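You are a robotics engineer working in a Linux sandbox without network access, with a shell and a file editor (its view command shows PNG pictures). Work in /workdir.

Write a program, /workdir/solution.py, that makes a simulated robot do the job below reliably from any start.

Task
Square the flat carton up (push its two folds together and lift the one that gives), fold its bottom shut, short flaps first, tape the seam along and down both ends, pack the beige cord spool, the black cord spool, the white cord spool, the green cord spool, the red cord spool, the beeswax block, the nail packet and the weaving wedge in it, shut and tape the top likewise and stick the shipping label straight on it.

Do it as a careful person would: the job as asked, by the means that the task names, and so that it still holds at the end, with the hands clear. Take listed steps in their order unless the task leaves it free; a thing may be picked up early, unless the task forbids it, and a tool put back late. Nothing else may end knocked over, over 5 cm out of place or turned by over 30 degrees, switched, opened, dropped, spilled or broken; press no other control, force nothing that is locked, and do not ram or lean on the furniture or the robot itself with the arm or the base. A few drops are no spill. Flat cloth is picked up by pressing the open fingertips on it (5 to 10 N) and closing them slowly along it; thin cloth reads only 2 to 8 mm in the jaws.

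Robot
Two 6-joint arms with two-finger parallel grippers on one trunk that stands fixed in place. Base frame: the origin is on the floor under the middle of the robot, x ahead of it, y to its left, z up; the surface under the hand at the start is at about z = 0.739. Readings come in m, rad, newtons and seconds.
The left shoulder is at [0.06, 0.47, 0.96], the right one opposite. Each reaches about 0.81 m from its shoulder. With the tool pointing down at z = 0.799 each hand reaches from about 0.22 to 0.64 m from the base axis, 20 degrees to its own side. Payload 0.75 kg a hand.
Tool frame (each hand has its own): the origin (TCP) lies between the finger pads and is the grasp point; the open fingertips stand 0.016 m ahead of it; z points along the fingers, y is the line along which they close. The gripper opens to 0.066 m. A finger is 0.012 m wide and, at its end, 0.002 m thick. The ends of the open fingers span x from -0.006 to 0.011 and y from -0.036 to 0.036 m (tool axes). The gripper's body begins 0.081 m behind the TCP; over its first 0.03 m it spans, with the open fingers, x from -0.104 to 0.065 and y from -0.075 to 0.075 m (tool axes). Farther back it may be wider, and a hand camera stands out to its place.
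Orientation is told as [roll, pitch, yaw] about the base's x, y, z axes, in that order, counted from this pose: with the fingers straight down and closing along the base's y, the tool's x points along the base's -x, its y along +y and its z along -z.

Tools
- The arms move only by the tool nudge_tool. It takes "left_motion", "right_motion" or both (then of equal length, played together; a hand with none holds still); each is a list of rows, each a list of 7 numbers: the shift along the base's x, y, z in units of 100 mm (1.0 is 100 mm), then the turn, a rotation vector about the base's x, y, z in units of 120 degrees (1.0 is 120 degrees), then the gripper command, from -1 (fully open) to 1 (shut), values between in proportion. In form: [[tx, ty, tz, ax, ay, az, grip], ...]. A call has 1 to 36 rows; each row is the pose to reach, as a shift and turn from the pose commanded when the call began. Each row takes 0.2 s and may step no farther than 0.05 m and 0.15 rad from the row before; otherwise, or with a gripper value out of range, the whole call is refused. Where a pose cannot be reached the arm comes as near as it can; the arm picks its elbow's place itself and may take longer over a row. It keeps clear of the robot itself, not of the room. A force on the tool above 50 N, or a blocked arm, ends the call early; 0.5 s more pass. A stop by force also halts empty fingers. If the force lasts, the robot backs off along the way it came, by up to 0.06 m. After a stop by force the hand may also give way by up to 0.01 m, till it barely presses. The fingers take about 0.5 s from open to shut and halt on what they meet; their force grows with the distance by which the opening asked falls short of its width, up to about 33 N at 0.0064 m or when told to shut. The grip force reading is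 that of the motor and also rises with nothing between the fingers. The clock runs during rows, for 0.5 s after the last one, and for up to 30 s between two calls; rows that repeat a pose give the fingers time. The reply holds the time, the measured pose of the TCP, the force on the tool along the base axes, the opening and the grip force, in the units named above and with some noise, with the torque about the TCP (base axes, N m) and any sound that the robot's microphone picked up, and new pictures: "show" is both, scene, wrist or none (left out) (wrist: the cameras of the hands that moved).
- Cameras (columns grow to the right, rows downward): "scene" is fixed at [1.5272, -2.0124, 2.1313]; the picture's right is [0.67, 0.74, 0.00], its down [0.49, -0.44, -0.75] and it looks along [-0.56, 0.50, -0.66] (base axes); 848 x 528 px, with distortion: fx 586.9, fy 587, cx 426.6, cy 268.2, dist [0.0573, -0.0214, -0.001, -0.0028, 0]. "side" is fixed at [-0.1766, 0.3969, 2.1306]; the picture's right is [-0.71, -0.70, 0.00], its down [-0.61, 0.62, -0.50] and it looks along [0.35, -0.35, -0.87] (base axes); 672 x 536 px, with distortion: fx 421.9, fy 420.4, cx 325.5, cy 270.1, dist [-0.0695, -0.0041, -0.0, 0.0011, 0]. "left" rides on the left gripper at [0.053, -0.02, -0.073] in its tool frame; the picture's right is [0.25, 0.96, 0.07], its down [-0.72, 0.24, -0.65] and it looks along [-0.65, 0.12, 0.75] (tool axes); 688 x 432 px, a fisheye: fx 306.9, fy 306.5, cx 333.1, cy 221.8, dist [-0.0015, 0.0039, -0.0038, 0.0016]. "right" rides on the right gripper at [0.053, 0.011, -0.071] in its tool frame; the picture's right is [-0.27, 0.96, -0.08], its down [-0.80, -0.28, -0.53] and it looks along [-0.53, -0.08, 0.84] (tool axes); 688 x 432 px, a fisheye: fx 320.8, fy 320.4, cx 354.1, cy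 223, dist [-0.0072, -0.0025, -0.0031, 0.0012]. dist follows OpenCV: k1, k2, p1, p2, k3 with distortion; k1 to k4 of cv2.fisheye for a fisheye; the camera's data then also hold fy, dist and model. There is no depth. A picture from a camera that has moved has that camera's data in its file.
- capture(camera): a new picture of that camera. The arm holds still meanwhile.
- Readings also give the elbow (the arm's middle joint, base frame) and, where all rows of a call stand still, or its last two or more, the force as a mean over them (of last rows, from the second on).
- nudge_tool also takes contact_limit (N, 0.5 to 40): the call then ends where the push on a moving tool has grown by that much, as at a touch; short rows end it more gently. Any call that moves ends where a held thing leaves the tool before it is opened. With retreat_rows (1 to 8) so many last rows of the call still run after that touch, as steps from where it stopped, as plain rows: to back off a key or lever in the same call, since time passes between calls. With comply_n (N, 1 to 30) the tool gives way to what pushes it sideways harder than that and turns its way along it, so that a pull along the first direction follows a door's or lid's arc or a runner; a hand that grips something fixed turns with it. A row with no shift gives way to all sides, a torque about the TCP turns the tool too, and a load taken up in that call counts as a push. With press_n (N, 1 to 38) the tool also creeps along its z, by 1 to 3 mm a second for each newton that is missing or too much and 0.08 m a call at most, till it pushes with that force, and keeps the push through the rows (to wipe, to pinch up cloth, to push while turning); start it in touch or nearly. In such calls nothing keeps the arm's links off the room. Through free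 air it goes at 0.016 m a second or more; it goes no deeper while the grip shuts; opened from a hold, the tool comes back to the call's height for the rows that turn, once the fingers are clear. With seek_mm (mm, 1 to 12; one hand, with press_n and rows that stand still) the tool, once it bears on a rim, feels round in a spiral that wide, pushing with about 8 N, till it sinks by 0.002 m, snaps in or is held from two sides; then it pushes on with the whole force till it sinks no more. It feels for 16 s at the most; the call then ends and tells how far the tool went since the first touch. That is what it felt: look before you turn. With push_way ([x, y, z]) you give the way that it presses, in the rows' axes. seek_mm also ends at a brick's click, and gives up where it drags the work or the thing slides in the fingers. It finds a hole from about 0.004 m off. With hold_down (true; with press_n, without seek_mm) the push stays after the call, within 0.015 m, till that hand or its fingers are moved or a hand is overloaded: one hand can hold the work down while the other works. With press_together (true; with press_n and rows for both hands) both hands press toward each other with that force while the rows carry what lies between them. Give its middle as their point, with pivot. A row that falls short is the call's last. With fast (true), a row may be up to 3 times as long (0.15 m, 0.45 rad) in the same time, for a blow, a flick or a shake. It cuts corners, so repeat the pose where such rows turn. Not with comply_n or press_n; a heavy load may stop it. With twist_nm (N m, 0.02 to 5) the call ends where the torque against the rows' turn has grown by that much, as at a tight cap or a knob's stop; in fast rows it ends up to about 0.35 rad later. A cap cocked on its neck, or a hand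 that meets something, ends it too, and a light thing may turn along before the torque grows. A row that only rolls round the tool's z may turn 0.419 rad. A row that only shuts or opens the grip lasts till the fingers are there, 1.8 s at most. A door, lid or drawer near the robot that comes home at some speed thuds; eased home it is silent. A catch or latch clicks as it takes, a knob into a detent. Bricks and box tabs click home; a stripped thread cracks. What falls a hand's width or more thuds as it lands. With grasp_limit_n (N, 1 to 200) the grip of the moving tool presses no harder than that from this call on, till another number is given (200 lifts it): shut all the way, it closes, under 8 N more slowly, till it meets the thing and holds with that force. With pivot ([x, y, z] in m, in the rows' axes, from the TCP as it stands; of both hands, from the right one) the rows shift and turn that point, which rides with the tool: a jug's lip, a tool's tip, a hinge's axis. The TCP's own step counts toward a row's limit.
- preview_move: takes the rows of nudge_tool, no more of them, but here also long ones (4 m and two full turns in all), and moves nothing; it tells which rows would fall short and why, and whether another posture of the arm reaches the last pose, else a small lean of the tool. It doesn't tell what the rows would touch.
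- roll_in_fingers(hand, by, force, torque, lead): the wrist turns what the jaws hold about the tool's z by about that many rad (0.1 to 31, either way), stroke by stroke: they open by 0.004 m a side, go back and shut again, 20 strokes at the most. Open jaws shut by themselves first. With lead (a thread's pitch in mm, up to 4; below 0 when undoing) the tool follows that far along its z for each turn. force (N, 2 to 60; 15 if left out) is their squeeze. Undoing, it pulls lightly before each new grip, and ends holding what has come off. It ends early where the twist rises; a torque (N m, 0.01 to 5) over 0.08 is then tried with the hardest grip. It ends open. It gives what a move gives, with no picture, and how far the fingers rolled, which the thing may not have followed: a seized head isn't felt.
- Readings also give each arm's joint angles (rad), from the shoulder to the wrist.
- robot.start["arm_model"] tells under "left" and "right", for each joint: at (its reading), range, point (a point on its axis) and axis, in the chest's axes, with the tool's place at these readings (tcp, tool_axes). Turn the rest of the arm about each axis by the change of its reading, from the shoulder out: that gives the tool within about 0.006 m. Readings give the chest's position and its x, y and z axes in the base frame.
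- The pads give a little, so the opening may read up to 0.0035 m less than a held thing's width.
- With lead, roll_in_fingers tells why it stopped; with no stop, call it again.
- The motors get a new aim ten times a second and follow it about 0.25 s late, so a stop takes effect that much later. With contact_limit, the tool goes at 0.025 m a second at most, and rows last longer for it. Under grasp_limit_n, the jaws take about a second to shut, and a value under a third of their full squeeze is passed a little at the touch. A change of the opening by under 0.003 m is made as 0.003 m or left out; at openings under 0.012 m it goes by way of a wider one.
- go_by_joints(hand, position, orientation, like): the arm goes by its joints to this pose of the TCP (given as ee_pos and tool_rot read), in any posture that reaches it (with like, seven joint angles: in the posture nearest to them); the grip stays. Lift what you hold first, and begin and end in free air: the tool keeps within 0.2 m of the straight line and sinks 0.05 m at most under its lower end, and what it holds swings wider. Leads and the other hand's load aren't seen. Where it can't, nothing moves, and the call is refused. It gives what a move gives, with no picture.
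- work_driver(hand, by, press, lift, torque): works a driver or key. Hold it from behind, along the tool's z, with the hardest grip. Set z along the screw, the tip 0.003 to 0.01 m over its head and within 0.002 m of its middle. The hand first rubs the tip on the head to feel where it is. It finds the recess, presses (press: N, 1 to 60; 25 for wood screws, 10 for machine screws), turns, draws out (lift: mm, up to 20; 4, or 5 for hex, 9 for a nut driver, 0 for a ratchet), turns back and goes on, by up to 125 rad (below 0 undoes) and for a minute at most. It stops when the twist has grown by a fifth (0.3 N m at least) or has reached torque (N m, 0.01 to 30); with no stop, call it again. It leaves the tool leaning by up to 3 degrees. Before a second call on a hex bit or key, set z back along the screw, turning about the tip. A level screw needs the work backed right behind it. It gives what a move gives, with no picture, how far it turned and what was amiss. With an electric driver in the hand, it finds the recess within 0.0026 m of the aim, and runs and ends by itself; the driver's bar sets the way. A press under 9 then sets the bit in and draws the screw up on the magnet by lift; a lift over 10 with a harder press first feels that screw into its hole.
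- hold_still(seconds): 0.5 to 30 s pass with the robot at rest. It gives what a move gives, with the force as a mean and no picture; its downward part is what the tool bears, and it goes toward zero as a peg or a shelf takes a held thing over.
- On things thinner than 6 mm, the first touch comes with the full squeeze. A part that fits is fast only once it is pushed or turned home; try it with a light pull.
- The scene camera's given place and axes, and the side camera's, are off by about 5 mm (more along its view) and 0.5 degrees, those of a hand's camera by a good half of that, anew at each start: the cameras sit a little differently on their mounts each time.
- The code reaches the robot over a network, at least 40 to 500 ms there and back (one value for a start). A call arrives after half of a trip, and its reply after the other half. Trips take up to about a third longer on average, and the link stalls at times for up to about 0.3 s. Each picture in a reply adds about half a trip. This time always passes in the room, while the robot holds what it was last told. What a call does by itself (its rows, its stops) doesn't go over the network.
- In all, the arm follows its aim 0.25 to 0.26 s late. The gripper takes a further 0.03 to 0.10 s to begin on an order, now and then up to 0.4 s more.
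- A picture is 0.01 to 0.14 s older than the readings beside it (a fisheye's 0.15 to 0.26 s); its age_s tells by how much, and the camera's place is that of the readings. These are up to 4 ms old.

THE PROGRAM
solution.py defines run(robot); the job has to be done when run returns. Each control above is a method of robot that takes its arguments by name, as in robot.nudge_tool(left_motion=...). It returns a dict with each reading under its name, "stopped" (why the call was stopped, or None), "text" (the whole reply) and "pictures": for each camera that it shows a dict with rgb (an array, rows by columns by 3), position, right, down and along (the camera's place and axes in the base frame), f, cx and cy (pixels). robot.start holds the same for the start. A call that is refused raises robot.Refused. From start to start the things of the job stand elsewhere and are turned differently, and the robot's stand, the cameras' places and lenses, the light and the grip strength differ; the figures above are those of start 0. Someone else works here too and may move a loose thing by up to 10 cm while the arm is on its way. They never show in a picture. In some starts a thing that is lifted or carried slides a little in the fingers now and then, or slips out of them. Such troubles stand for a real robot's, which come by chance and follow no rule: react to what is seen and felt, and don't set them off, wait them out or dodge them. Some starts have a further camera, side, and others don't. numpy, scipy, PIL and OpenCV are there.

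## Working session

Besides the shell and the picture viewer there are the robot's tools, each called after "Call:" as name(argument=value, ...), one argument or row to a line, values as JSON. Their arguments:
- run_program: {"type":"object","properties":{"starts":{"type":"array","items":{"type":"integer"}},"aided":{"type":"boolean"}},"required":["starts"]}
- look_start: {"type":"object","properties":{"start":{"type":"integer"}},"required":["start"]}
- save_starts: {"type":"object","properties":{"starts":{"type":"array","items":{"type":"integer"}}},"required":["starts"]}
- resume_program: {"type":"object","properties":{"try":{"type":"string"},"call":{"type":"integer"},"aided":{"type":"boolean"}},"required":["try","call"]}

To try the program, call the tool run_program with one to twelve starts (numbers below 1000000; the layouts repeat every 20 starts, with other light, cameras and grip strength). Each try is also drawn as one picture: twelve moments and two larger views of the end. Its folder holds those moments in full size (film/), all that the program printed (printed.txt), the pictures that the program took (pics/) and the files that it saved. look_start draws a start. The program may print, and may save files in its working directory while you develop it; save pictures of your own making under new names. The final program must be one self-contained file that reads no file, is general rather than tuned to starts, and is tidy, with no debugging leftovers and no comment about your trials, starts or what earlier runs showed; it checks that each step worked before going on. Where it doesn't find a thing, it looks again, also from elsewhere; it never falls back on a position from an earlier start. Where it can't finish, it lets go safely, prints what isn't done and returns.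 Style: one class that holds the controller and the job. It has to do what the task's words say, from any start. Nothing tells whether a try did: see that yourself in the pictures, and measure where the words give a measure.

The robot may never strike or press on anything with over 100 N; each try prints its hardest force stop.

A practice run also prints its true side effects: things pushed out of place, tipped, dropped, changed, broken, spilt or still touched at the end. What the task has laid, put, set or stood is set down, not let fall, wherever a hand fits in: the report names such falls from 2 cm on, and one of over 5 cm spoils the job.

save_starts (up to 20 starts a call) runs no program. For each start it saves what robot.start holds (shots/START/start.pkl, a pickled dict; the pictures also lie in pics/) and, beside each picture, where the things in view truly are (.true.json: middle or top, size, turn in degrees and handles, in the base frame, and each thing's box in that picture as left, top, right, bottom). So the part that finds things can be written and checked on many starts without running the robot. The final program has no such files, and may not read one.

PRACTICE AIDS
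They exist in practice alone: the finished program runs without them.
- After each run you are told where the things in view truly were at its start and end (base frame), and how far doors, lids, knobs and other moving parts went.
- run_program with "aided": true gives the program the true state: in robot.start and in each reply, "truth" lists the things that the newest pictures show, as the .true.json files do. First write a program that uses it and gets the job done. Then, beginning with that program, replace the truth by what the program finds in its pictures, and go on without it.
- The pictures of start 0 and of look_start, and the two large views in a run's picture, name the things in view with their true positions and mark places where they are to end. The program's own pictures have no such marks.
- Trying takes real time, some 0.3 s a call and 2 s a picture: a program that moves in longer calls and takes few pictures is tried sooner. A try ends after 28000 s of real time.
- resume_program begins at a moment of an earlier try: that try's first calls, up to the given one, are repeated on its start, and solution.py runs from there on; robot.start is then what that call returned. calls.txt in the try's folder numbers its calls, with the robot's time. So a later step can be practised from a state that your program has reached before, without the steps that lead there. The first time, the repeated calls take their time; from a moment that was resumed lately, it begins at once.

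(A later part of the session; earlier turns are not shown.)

```bash
cd /workdir && wc -l dev/src/*
```

```text
  239 dev/src/00_head.py
  216 dev/src/10_arm.py
  177 dev/src/20_vision.py
  114 dev/src/30_open.py
   56 dev/src/40_flaps.py
   54 dev/src/50_turn.py
  130 dev/src/60_tape.py
   61 dev/src/70_pack.py
   44 dev/src/75_label.py
   43 dev/src/80_job.py
 1134 total
```

```bash
cd /workdir && cat dev/src/00_head.py dev/src/10_arm.py
```

```text
"""Square up a flat carton, tape its bottom, pack it, tape its top and label it."""
from collections import namedtuple
from contextlib import suppress
from functools import partial
from itertools import product

import cv2
import numpy as np
from scipy.interpolate import interp1d
from scipy.optimize import linear_sum_assignment
from scipy.spatial.transform import Rotation

X, Y, Z = np.eye(3)
DOWN = np.diag([-1.0, 1.0, -1.0])
HANDS = ("left", "right")
SIDE = {"left": 1, "right": -1}

# The arms: link lengths, the upper arm's crank, and the joints' stiffness, sag and friction lag.
JOINTS = [0, 1, 3, 4, 5, 6]
UPPER_ARM, FOREARM, HAND, CRANK = 0.306, 0.3, 0.2, 0.1958
STIFFNESS = np.array([78, 230, 280, 56, 130, 30.0])
SAG = np.array([0, 0.0155, 0.0087, 0, 0, 0])
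LAG = np.array([0.0026, 0.012, 0.008, 0.004, 0.0055, 0.003])
OPEN = 0.066
TIP, PAD = np.array([0.003, 0, 0.015]), np.array([0.003, 0, 0.008])
FINGER = np.array([[x, y, z] for xs, ys, z in (((-0.002, 0.008), (0, 0.003), 0.015), ((-0.03, 0.026), (0.008, 0.04), -0.05),
                                               ((-0.035, 0.026), (0.006, 0.05), -0.085)) for x in xs for y in ys])
BODY = np.array([*product((-0.035, 0.02), np.linspace(-0.075, 0.075, 7), (-0.081, -0.11)),
                 *((x, y, z) for x, z in ((0.04, -0.068), (0.066, -0.068), (-0.104, -0.096)) for y in (-0.035, 0, 0.03))])

# Joint angles, the same for either arm, from which the hand's camera looks at the things.
GRID, HUES = 0.002, np.array([[1, 0, -1], [0, 0.6, 0], [0.8, -1.6, 0.8]]).T
PARK = (0, -0.3, 1.9, 0, 1.3, 0)
CARTON_LOOKS = [(1.63, 0.85, 0.61, -0.66, 1.8, 1.69), (0.69, 0.86, 0.61, 0.43, 1.59, 1.48), (1.08, 0.81, 0.66, -0.33, 1.56, -1.35),
                (1.57, 0.82, 0.93, -0.97, 1.62, -1.33), (0.36, 0.25, 1.78, 0.76, 0.99, -1.6), (0.08, 0.01, 2.22, 1.13, 1.18, -0.35),
                (1.42, 0.04, 2.22, 1.7, -0.72, 1.99), (0.39, 0.11, 2.06, -1.91, -0.74, -1.19)]
TOOL_LOOKS = [(0.8, 0.6, 1.1, -0.8, 1.5, -1.4), (0.3, 0.3, 1.3, 0, 1.3, 0.3), (0.2, 0, 1.8, 0, 1.3, 0.2), (0.1, -0.2, 2, 0, 1.5, 0.1)]
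GOODS_LOOKS = [(-0.7, -0.2, 2, 0.5, 1.2, -2.3), (0.6, 0.4, 1.2, -0.7, 1.4, -2.5), (0.3, -0.1, 1.8, 0, 1.45, 0.3),
               (0.3, -0.4, 2, 0.4, 1.4, 1.7), (-0.1, 0.2, 1.3, 0.6, 1.7, 1.3), (-0.1, -0.1, 1.6, 0.5, 1.3, 2.4)]
BOX_LOOKS = [(0.8, -0.4, 1.8, 0.4, 1, 1.5), (0.2, 0, 1.6, 1.2, 1.3, 1.9)]
TOOL_AREA, GOODS_AREA = ((0.25, 0.78), (-0.6, -0.16)), ((0.24, 0.73), (0.15, 0.62))
FURNITURE = (("table", 0, 0), ("stand", 0, 0), ("leaflet", 0.79, 0.12))

# The carton: half its inner length and width, its board, and its flaps.
HALF_LONG, HALF_SHORT, BOARD, FLAP = 0.12, 0.085, 0.0037, 0.086
WALL, HINGE_STEP = 0.101, 0.0045

# Where the carton is worked on: the lying tube's right edge; then the standing carton's middle and the direction of its seam.
TUBE_PLACE = (0.39, -0.16)
FOLDING_PLACE, TAPING_PLACE, TURNING_PLACE, PACKING_PLACE = ((0.38, -0.02), 118), ((0.39, 0), 145), ((0.388, -0.015), 108), ((0.365, 0.055), 118)

# The tape gun, from the point where it is held: x toward the roller, y the way it is drawn, z along the roller.
ROLLER, ROLLER_RADIUS = np.array([0.183, 0.0375, 0]), 0.012
GUN_NOSE, GUN_LOAD = np.array([0.181, 0.048, 0.03]), (4.5, np.array([0.065, -0.01, 0]))

# Where the goods go: along and across the seam, the good that bears this one, and the hand's lean between the flaps.
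SLOTS = {"beige cord spool": (-0.08, -0.039, None, -36), "black cord spool": (-0.08, 0.039, None, -36),
         "white cord spool": (0.086, -0.039, None, 27), "green cord spool": (0.086, 0.039, None, 27),
         "red cord spool": (0.02, 0.04, None, 0), "beeswax block": (-0.035, 0.005, None, -18),
         "nail packet": (0.003, -0.04, None, -7), "weaving wedge": (0.002, -0.041, "nail packet", -7)}

# A way point: the tool's point `at` comes to `point`, and pushes there with the force `push`.
Step = namedtuple("Step", "point R at gap push", defaults=(TIP, None, 0 * Z))
View = namedtuple("View", "hand q eye axes lens colour")
Thing = namedtuple("Thing", "kind foot azimuth match")

# How things look from above: their size, the size of a patch in the middle, and the colours of both (log ratios to the table's).
Look = namedtuple("Look", "length width height colour patch patch_colour", defaults=(0, (0, 0), 0))
LOOKS = {"spool": Look(0.052, 0.052, 0.043, (0.45, 0.22, -0.25), (0.01, 0.01), (-0.8, -0.9, -1.0)),
         "block": Look(0.06, 0.036, 0.024, (0.25, 0.05, -0.9), (0.042, 0.018), (0.35, 0.35, 0.3)),
         "packet": Look(0.076, 0.045, 0.03, (0.35, 0.18, -0.1), (0.062, 0.032), (0.35, 0.33, 0.3)),
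         "wedge": Look(0.091, 0.028, 0.015, (-0.35, -0.65, -0.85)),
         "handle": Look(0.126, 0.025, 0.04, (0.15, -0.8, -0.85)),
         "label": Look(0.114, 0.076, 0.075, (0.5, 0.5, 0.5)),
         "feeder": Look(0.12, 0.12, 0.075), "roll": Look(0.112, 0.112, 0.058), "carton": Look(0.25, 0.18, 0.3),
         "table": Look(2, 2, 0), "stand": Look(0.4, 1.4, 0.1), "leaflet": Look(0.2, 0.6, 0.35)}
ROUND = ("spool", "roll")

# The cords' colours, as log ratios to the wood of their spools.
CORDS = {"beige cord spool": (-0.74, -0.71, -0.45), "black cord spool": (-1.31, -1.15, -0.74), "white cord spool": (-0.54, -0.38, 0),
         "green cord spool": (-1.14, -0.86, -0.58), "red cord spool": (-0.91, -1.15, -0.82)}


class Trouble(Exception):
    """A step of the job did not work."""


def unit(v):
    v = np.asarray(v, float)
    return v / np.linalg.norm(v, axis=-1, keepdims=True)


def norm(v):
    return np.linalg.norm(v, axis=-1)


def exp_rot(w):
    return cv2.Rodrigues(np.asarray(w, float))[0]


def log_rot(R):
    return Rotation.from_matrix(R).as_rotvec()


def rot(axis, degrees):
    return exp_rot(unit(axis) * np.radians(degrees))


def tool_axes(z, y):
    """Tool axes with the fingers along z, closing as nearly along y as they can."""
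    z = unit(z)
    y = unit(y - z * np.dot(y, z))
    return np.stack([np.cross(y, z), y, z], 1)


def heading(azimuth):
    return rot(Z, azimuth) @ X


def pointing(azimuth, pitch, roll=0):
    """Tool axes with the fingers toward azimuth and pitch degrees down; with no roll the camera is underneath."""
    return rot(Z, azimuth) @ rot(Y, 90 + pitch) @ rot(Z, roll)


def fingertip(side, gap=OPEN):
    return TIP + side * (gap / 2 + 0.001) * Y


def hand_points(step):
    """Points all over the hand at a step."""
    finger = np.linspace(FINGER[:4], FINGER[4:8], 6).reshape(-1, 3) * [1, 0.7, 1] + step.gap / 2 * Y
    return step.point + (np.r_[finger, finger * [1, -1, 1], BODY] - step.at) @ step.R.T


def clearance(points, things):
    """How far the nearest of the points stays from the things; below zero if it is inside one."""
    least = 1.0
    for thing in things:
        length, width, height = LOOKS[thing.kind][:3]
        local = np.abs((points - thing.foot) @ rot(Z, thing.azimuth))
        beside = norm(local[:, :2]) - length / 2 if thing.kind in ROUND else (local[:, :2] - [length / 2, width / 2]).max(1)
        least = min(least, np.maximum(beside, local[:, 2] - height - 0.002).min())
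    return least


def warmth(colour):
    return (colour[..., 0] - colour[..., 2]) / (colour[..., 0] + colour[..., 2] + 20)


def redness(colour):
    return (colour @ [1, -2, 1]) / (colour.sum(-1) + 30)


def whiteness(colour):
    return colour.min(-1) / 255


def sample(image, pixels):
    """The picture's values between its pixels; NaN outside of it."""
    found = cv2.remap(image, pixels.reshape(-1, pixels.shape[-2], 2).astype(np.float32), None, cv2.INTER_LINEAR,
                      borderValue=[np.nan] * 4)
    return found.reshape(pixels.shape[:-1] + image.shape[2:])


def through_lens(lens, rays):
    """The fisheye's pixels for rays in the camera's axes."""
    radius = norm(rays[..., :2]) + 1e-9
    angle = np.arctan2(radius, rays[..., 2])
    scale = angle * np.polyval([*lens["dist"][::-1], 1], np.minimum(angle, 1.4) ** 2) / radius
    return rays[..., :2] * scale[..., None] * [lens["f"], lens["fy"]] + [lens["cx"], lens["cy"]]


def template(kind, azimuth):
    """A thing's look on the grid of the views from above, and how much each cell counts."""
    look = LOOKS[kind]
    cells = GRID * np.arange(-40, 41)
    local = np.abs(np.stack(np.meshgrid(cells, cells, indexing="ij"), -1) @ rot(Z, azimuth)[:2, :2])
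    body, patch = (norm(local) - size[0] / 2 if kind in ROUND else (local - np.array(size) / 2).max(-1)
                   for size in (look[:2], look.patch))
    picture = np.where(patch[..., None] < 0, look.patch_colour, np.where(body[..., None] < 0, look.colour, -0.15))
    return cv2.GaussianBlur(np.float32(picture @ HUES), (0, 0), 0.8), np.float32(body < 0.01)


def outlines(polygons, count=32):
    """Points round each of the polygons."""
    polygons = np.asarray(polygons, float)
    corner, share = np.divmod((np.arange(count) + 0.5) * polygons.shape[1] / count, 1)
    corner = corner.astype(int)
    return polygons[:, corner - 1] * (1 - share[:, None]) + polygons[:, corner] * share[:, None]


def carton_faces(corner, upper, lower):
    """Both faces of the walls and flaps about the middle of the upper hinges, by the walls' angle and the flaps' angles."""
    across = HALF_SHORT * heading(corner)
    corners = [HALF_LONG * X - across, HALF_LONG * X + across, across - HALF_LONG * X, -across - HALF_LONG * X]
    faces = []
    for k, (a, b) in enumerate(zip(corners, corners[1:] + corners)):
        along, step = unit(b - a), HINGE_STEP * (k % 2 == 0)
        out = np.array([along[1], -along[0], 0])
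        panels = [(a - step * Z, b - step * Z, (2 * step - WALL) * Z, out)]
        for hinge, up, angle in ((-step * Z, Z, upper[k]), ((step - WALL) * Z, -Z, lower[k])):
            cos, sin = np.cos(np.radians(angle)), np.sin(np.radians(angle))
            panels.append((a + hinge + 0.0033 * along, b + hinge - 0.0033 * along, FLAP * (cos * up - sin * out), cos * out + sin * up))
        faces += [np.array([p, q, q + way, p + way]) + depth * normal for p, q, way, normal in panels for depth in (0, BOARD)]
    return outlines(faces)


def gun_faces():
    """The tape gun's red parts: the faces of its handle and the hub of its roll."""
    corners = np.array(list(product((-0.111, 0.015), (-0.0102, 0.0102), (-0.015, 0.015))))
    handle = corners[[[0, 1, 3, 2], [4, 5, 7, 6], [0, 1, 5, 4], [2, 3, 7, 6], [0, 2, 6, 4], [1, 3, 7, 5]]]
    hub = [[[0.075, -0.029, -0.024] + 0.0378 * heading(first + angle) for angle in range(0, 360, 5)] for first in (0, 3, 6, 9)]
    return np.r_[outlines(handle), outlines(hub)]


def kind_of(name):
    return name.split()[-1]


class Box(namedtuple("Box", "rim azimuth")):
    """The standing carton: the middle of its upper hinges, and the direction of its seam."""

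    @property
    def s(self):
        return heading(self.azimuth)

    @property
    def n(self):
        return heading(self.azimuth - 90)

    def point(self, along=0.0, across=0.0, up=0.0):
        return self.rim + along * self.s + across * self.n + up * Z

    def on_flap(self, side, angle, radius, lift=0.004):
        """A point over the flap of the wall that faces `side`, with the flap folded in by `angle`."""
        hinge = self.rim + (HALF_LONG * side - HINGE_STEP * Z if abs(side @ self.s) > 0.5 else HALF_SHORT * side)
        return hinge + rot(np.cross(side, Z), angle) @ (radius * Z + lift * side)


class CartonPacker:
    def __init__(self, robot):
        self.robot = robot
        self.reading = robot.start
        self.table, self.flat, self.box, self.flaps, self.seen_at = 0.739, None, None, np.zeros(4), None
        self.tools, self.goods, self.packed = [], {}, []
        self.gun, self.gun_home, self.sounds = None, None, ""
        self.set_up_arms(robot.start)

    # ------------------------------------------------------------------ kinematics

    def set_up_arms(self, start):
        model = start["arm_model"]
        self.shoulder = {h: np.array(model[h]["point"][1]) + start["chest position"] for h in HANDS}
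        self.range = {h: np.array(model[h]["range"])[JOINTS] for h in HANDS}
        self.offset = {h: np.zeros(6) for h in HANDS}
        self.mount = {h: np.zeros(6) for h in HANDS}
        self.aim = {h: self.joints(h) for h in HANDS}
        self.sent = dict(self.aim)
        self.trim = {h: np.zeros(6) for h in HANDS}
        self.lead = {h: np.zeros(6) for h in HANDS}
        self.push = {h: 0 * Z for h in HANDS}
        self.at = {h: TIP for h in HANDS}
        self.gap = {h: OPEN for h in HANDS}
        self.load = {h: (0.0, 0 * Z) for h in HANDS}

    def joints(self, hand):
        return np.array(self.reading[hand + "_joint angles"])[JOINTS] + self.offset[hand]

    def chain(self, hand, q):
        """TCP, tool axes, and a point on and the direction of each joint's axis."""
        mirror = -SIDE[hand]
        waist = exp_rot(mirror * q[0] * Z)
        forearm = waist @ exp_rot((q[1] + q[2]) * Y) @ exp_rot(mirror * q[3] * Z)
        R = forearm @ exp_rot(q[4] * Y) @ exp_rot(mirror * q[5] * Z)
        shoulder = self.shoulder[hand]
        elbow = shoulder + UPPER_ARM * waist @ [np.sin(q[1] + CRANK), 0, np.cos(q[1] + CRANK)]
        wrist = elbow + FOREARM * forearm[:, 2]
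        axes = [mirror * Z, waist[:, 1], waist[:, 1], mirror * forearm[:, 2], forearm[:, 1], mirror * R[:, 2]]
        return wrist + HAND * R[:, 2], R, np.array([shoulder, shoulder, elbow, wrist, wrist, wrist]), np.array(axes)

    def solve(self, hand, p, R, bend):
        """Joint angles for a pose with the wrist bent the given way, or None."""
        mirror = -SIDE[hand]
        d = p - HAND * R[:, 2] - self.shoulder[hand]
        span = norm(d)
        if not 0.1 < span < UPPER_ARM + FOREARM - 0.005:
            return None
        turn = np.arctan2(d[1], d[0])
        slope = np.arccos(d[2] / span)
        upper = slope - np.arccos((UPPER_ARM ** 2 + span ** 2 - FOREARM ** 2) / (2 * UPPER_ARM * span))
        fore = slope + np.arccos((FOREARM ** 2 + span ** 2 - UPPER_ARM ** 2) / (2 * FOREARM * span))
        W = (exp_rot(turn * Z) @ exp_rot(fore * Y)).T @ R
        q = np.array([mirror * turn, upper - CRANK, fore - upper + CRANK,
                      mirror * np.arctan2(bend * W[1, 2], bend * W[0, 2]), bend * np.arccos(min(W[2, 2], 1)),
                      mirror * np.arctan2(bend * W[2, 1], -bend * W[2, 0])])
        low, high = self.range[hand].T + self.offset[hand]
        return q if np.all((low + 0.02 < q) & (q < high - 0.02)) else None

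    def pose(self, hand):
        return self.chain(hand, self.joints(hand))[:2]

    def here(self, hand, shift=0 * Z, **changes):
        """The step that the hand was last sent to, shifted."""
        p, R = self.chain(hand, self.aim[hand])[:2]
        return Step(p + R @ self.at[hand] + shift, R, self.at[hand])._replace(**changes)

    def nearest(self, hand, p, R, q):
        """The joint angles for a pose that lie nearest to q."""
        found = [x for x in (self.solve(hand, p, R, bend) for bend in (1, -1)) if x is not None]
        if not found:
            raise Trouble(f"the {hand} arm cannot reach {np.round(p, 3)}")
        return min(found, key=lambda x: np.abs(x - q).max())

    def line(self, hand, q, step):
        """Joint angles along the straight way from q to a step; past a straight wrist, by the joints."""
        p, R = self.chain(hand, q)[:2]
        start, turn, way = p + R @ step.at, log_rot(step.R @ R.T), [q]
        for k in np.linspace(0, 1, self.rows_needed(hand, q, step, 0.1, 0.5) + 1)[1:]:
            turned = exp_rot(k * turn) @ R
            way.append(self.nearest(hand, start + k * (step.point - start) - turned @ step.at, turned, way[-1]))
        way, end = np.array(way), self.nearest(hand, step.point - step.R @ step.at, step.R, q)
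        if np.abs(way[:, 4]).min() < 0.2 and np.abs(end - q)[3:].max() < 1.8:
            return np.array([q, end])
        if np.abs(np.diff(way, axis=0)).max() > 0.8:
            raise Trouble(f"the {hand} wrist cannot follow the way to {np.round(step.point, 3)}")
        return way

    def rows_needed(self, hand, q, step, speed, spin):
        p, R = self.chain(hand, q)[:2]
        return int(max(norm(step.point - p - R @ step.at) / (0.2 * speed), norm(step.point - step.R @ step.at - p) / 0.03,
                       norm(log_rot(step.R @ R.T)) / (0.2 * spin)) + 1)

    def posture(self, hand, steps):
        """Joint angles for the first step from which the arm follows all the others with the least travel."""
        found = []
        for bend in (1, -1):
            way = [self.aim[hand], self.solve(hand, steps[0].point - steps[0].R @ steps[0].at, steps[0].R, bend)]
            if way[1] is None:
                continue
            try:
                for step in steps[1:]:
                    way.extend(self.line(hand, way[-1], step))
            except Trouble:
                continue
            found.append((np.abs(np.diff(way[1:], axis=0)).sum() + 0.5 * np.abs(way[1] - way[0]).sum(), way[1]))
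        if not found:
            raise Trouble(f"the {hand} arm has no posture for the way from {np.round(steps[0].point, 3)}")
        return min(found, key=lambda choice: choice[0])[1]

    # ------------------------------------------------------------------ motion

    def command(self, hand, q):
        """The pose to ask for, so that the soft joints come to q against friction, load and push."""
        p, R, points, axes = self.chain(hand, q)
        weight, centre = self.load[hand]
        torque = np.cross(axes, p + R @ self.at[hand] - points) @ self.push[hand]
        torque += np.cross(axes, p + R @ centre - points)[:, 2] * weight
        self.lead[hand] = np.clip(self.lead[hand] + 3 * (q - self.aim[hand]), -LAG, LAG)
        self.aim[hand] = q
        self.sent[hand] = np.clip(q - self.offset[hand] + self.trim[hand] + self.lead[hand] - SAG + torque / STIFFNESS,
                                  *self.range[hand].T)
        return self.chain(hand, self.sent[hand])[:2]

    def play(self, ways, **options):
        """Play rows of (joint angles, gap, push, point of push) for one hand or both."""
        for first in range(0, max(map(len, ways.values())), 36):
            motions = {}
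            for hand, way in ways.items():
                p0, R0 = self.chain(hand, self.sent[hand])[:2]
                rows = motions[hand + "_motion"] = []
                for q, self.gap[hand], self.push[hand], self.at[hand] in way[first:first + 36]:
                    p, R = self.command(hand, q)
                    rows.append([*(p - p0) * 10, *log_rot(R @ R0.T) / np.radians(120), 1 - 2 * self.gap[hand] / OPEN])
            strides = np.concatenate([np.diff(rows, axis=0, prepend=0) for rows in motions.values()])
            fast = bool(norm(strides[:, :3]).max() > 0.49 or norm(strides[:, 3:6]).max() > 0.071)
            self.reading = self.robot.nudge_tool(**motions, **options, fast=fast)
            self.sounds += self.reading["text"].partition("heard:")[2].partition("\n")[0]
            if self.reading["stopped"] or "out of reach" in self.reading["text"]:
                for hand in ways:
                    self.aim[hand], self.trim[hand], self.push[hand] = self.joints(hand), np.zeros(6), 0 * Z
                    self.sent[hand] = self.aim[hand] - self.offset[hand]
                raise Trouble(self.reading["stopped"] or "a move fell short")

    def move(self, left=None, right=None, speed=0.05, spin=0.5, hold=0, **options):
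        """Straight moves through steps; the hands reach steps of the same number together."""
        steps = {h: s if isinstance(s, list) else [s] for h, s in zip(HANDS, (left, right)) if s is not None}
        ways = {h: [(self.aim[h], self.gap[h], self.push[h], self.at[h])] for h in steps}
        for k in range(max(map(len, steps.values()))):
            goals = {h: s[min(k, len(s) - 1)] for h, s in steps.items()}
            lines = {h: self.line(h, ways[h][-1][0], s) for h, s in goals.items()}
            rows = int(max(max(self.rows_needed(h, lines[h][0], s, speed, spin), norm(s.push - ways[h][-1][2]) / 3 + 1,
                               np.abs(np.diff(lines[h], axis=0)).sum(0).max() / 0.2 + 1) for h, s in goals.items()))
            for hand, step in goals.items():
                _, gap, push, _ = ways[hand][-1]
                along = interp1d(np.linspace(0, 1, len(lines[hand])), lines[hand], axis=0)
                ways[hand] += [(along(k), gap if step.gap is None else step.gap, push + k * (step.push - push), step.at)
                               for k in np.linspace(0, 1, rows + 1)[1:]]
        self.play({h: way[1:] + way[-1:] * hold for h, way in ways.items()}, **options)

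    def hop(self, hand, q):
        """One move by the joints, after which the commanded pose is known exactly."""
        self.trim[hand], self.push[hand] = np.zeros(6), 0 * Z
        p, R = self.command(hand, q)
        self.reading = self.robot.go_by_joints(hand=hand, position=list(p), like=list(np.insert(self.sent[hand], 2, 0)),
                                               orientation=list(Rotation.from_matrix(R @ DOWN).as_euler("xyz")))

    def swing(self, hand, q, pace=1.0):
        """Move all joints evenly to q, with the shoulder raised on the way as far as it takes to clear the things."""
        def way(lift, rows):
            return [start + k * (q - start) - lift * np.sin(np.pi * k) * np.eye(6)[1] for k in np.linspace(0, 1, rows + 1)]

        def room(lift):
            steps = [Step(*self.chain(hand, angles)[:2], 0 * Z, self.gap[hand]) for angles in way(lift, 16)]
            return sum(min(clearance(hand_points(step), self.obstacles()), 0.025) for step in steps) - 0.01 * lift

        start, self.trim[hand] = self.aim[hand], np.zeros(6)
        lift = max((0, 0.1, 0.2, 0.35, 0.5), key=room)
        poses = [self.chain(hand, angles) for angles in way(lift, 10)]
        rows = int(10 / pace * max(max(norm(a[0] - b[0]) / 0.035, norm(log_rot(a[1] @ b[1].T)) / 0.11)
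                                   for a, b in zip(poses, poses[1:])) + 1)
        self.play({hand: [(angles, self.gap[hand], 0 * Z, self.at[hand]) for angles in way(lift, rows)[1:]]})

    def ready(self, hand, steps, pace=1.0):
        """Swing through free air to the first of the steps."""
        self.at[hand] = steps[0].at
        if steps[0].gap is not None:
            self.gap[hand] = steps[0].gap
        self.swing(hand, self.posture(hand, steps), pace)

    def ready_both(self, pairs):
        for k, hand in enumerate(HANDS):
            self.ready(hand, [pair[k] for pair in pairs])

    def both(self, pairs, **options):
        self.move(left=[pair[0] for pair in pairs], right=[pair[1] for pair in pairs], **options)

    def settle(self, *hands, within=0.0015):
        """Take out what friction has left between the aim and the joints."""
        for _ in range(4):
            off = [h for h in hands if norm(self.miss(h)) > within]
            if not off:
                return
            for hand in off:
                self.trim[hand] = self.trim[hand] + np.clip(self.aim[hand] - self.joints(hand), -0.03, 0.03)
            self.play({h: [(self.aim[h], self.gap[h], self.push[h], self.at[h])] * 2 for h in off})

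    def miss(self, hand):
        """How far the hand's working point is from where it was sent."""
        p, R = self.pose(hand)
        return p + R @ self.at[hand] - self.here(hand).point

    def grip(self, hand, gap, hold=3, **options):
        self.play({hand: [(self.aim[hand], gap, self.push[hand], self.at[hand])] * hold}, **options)
        return self.reading[hand + "_finger_gap"]
```

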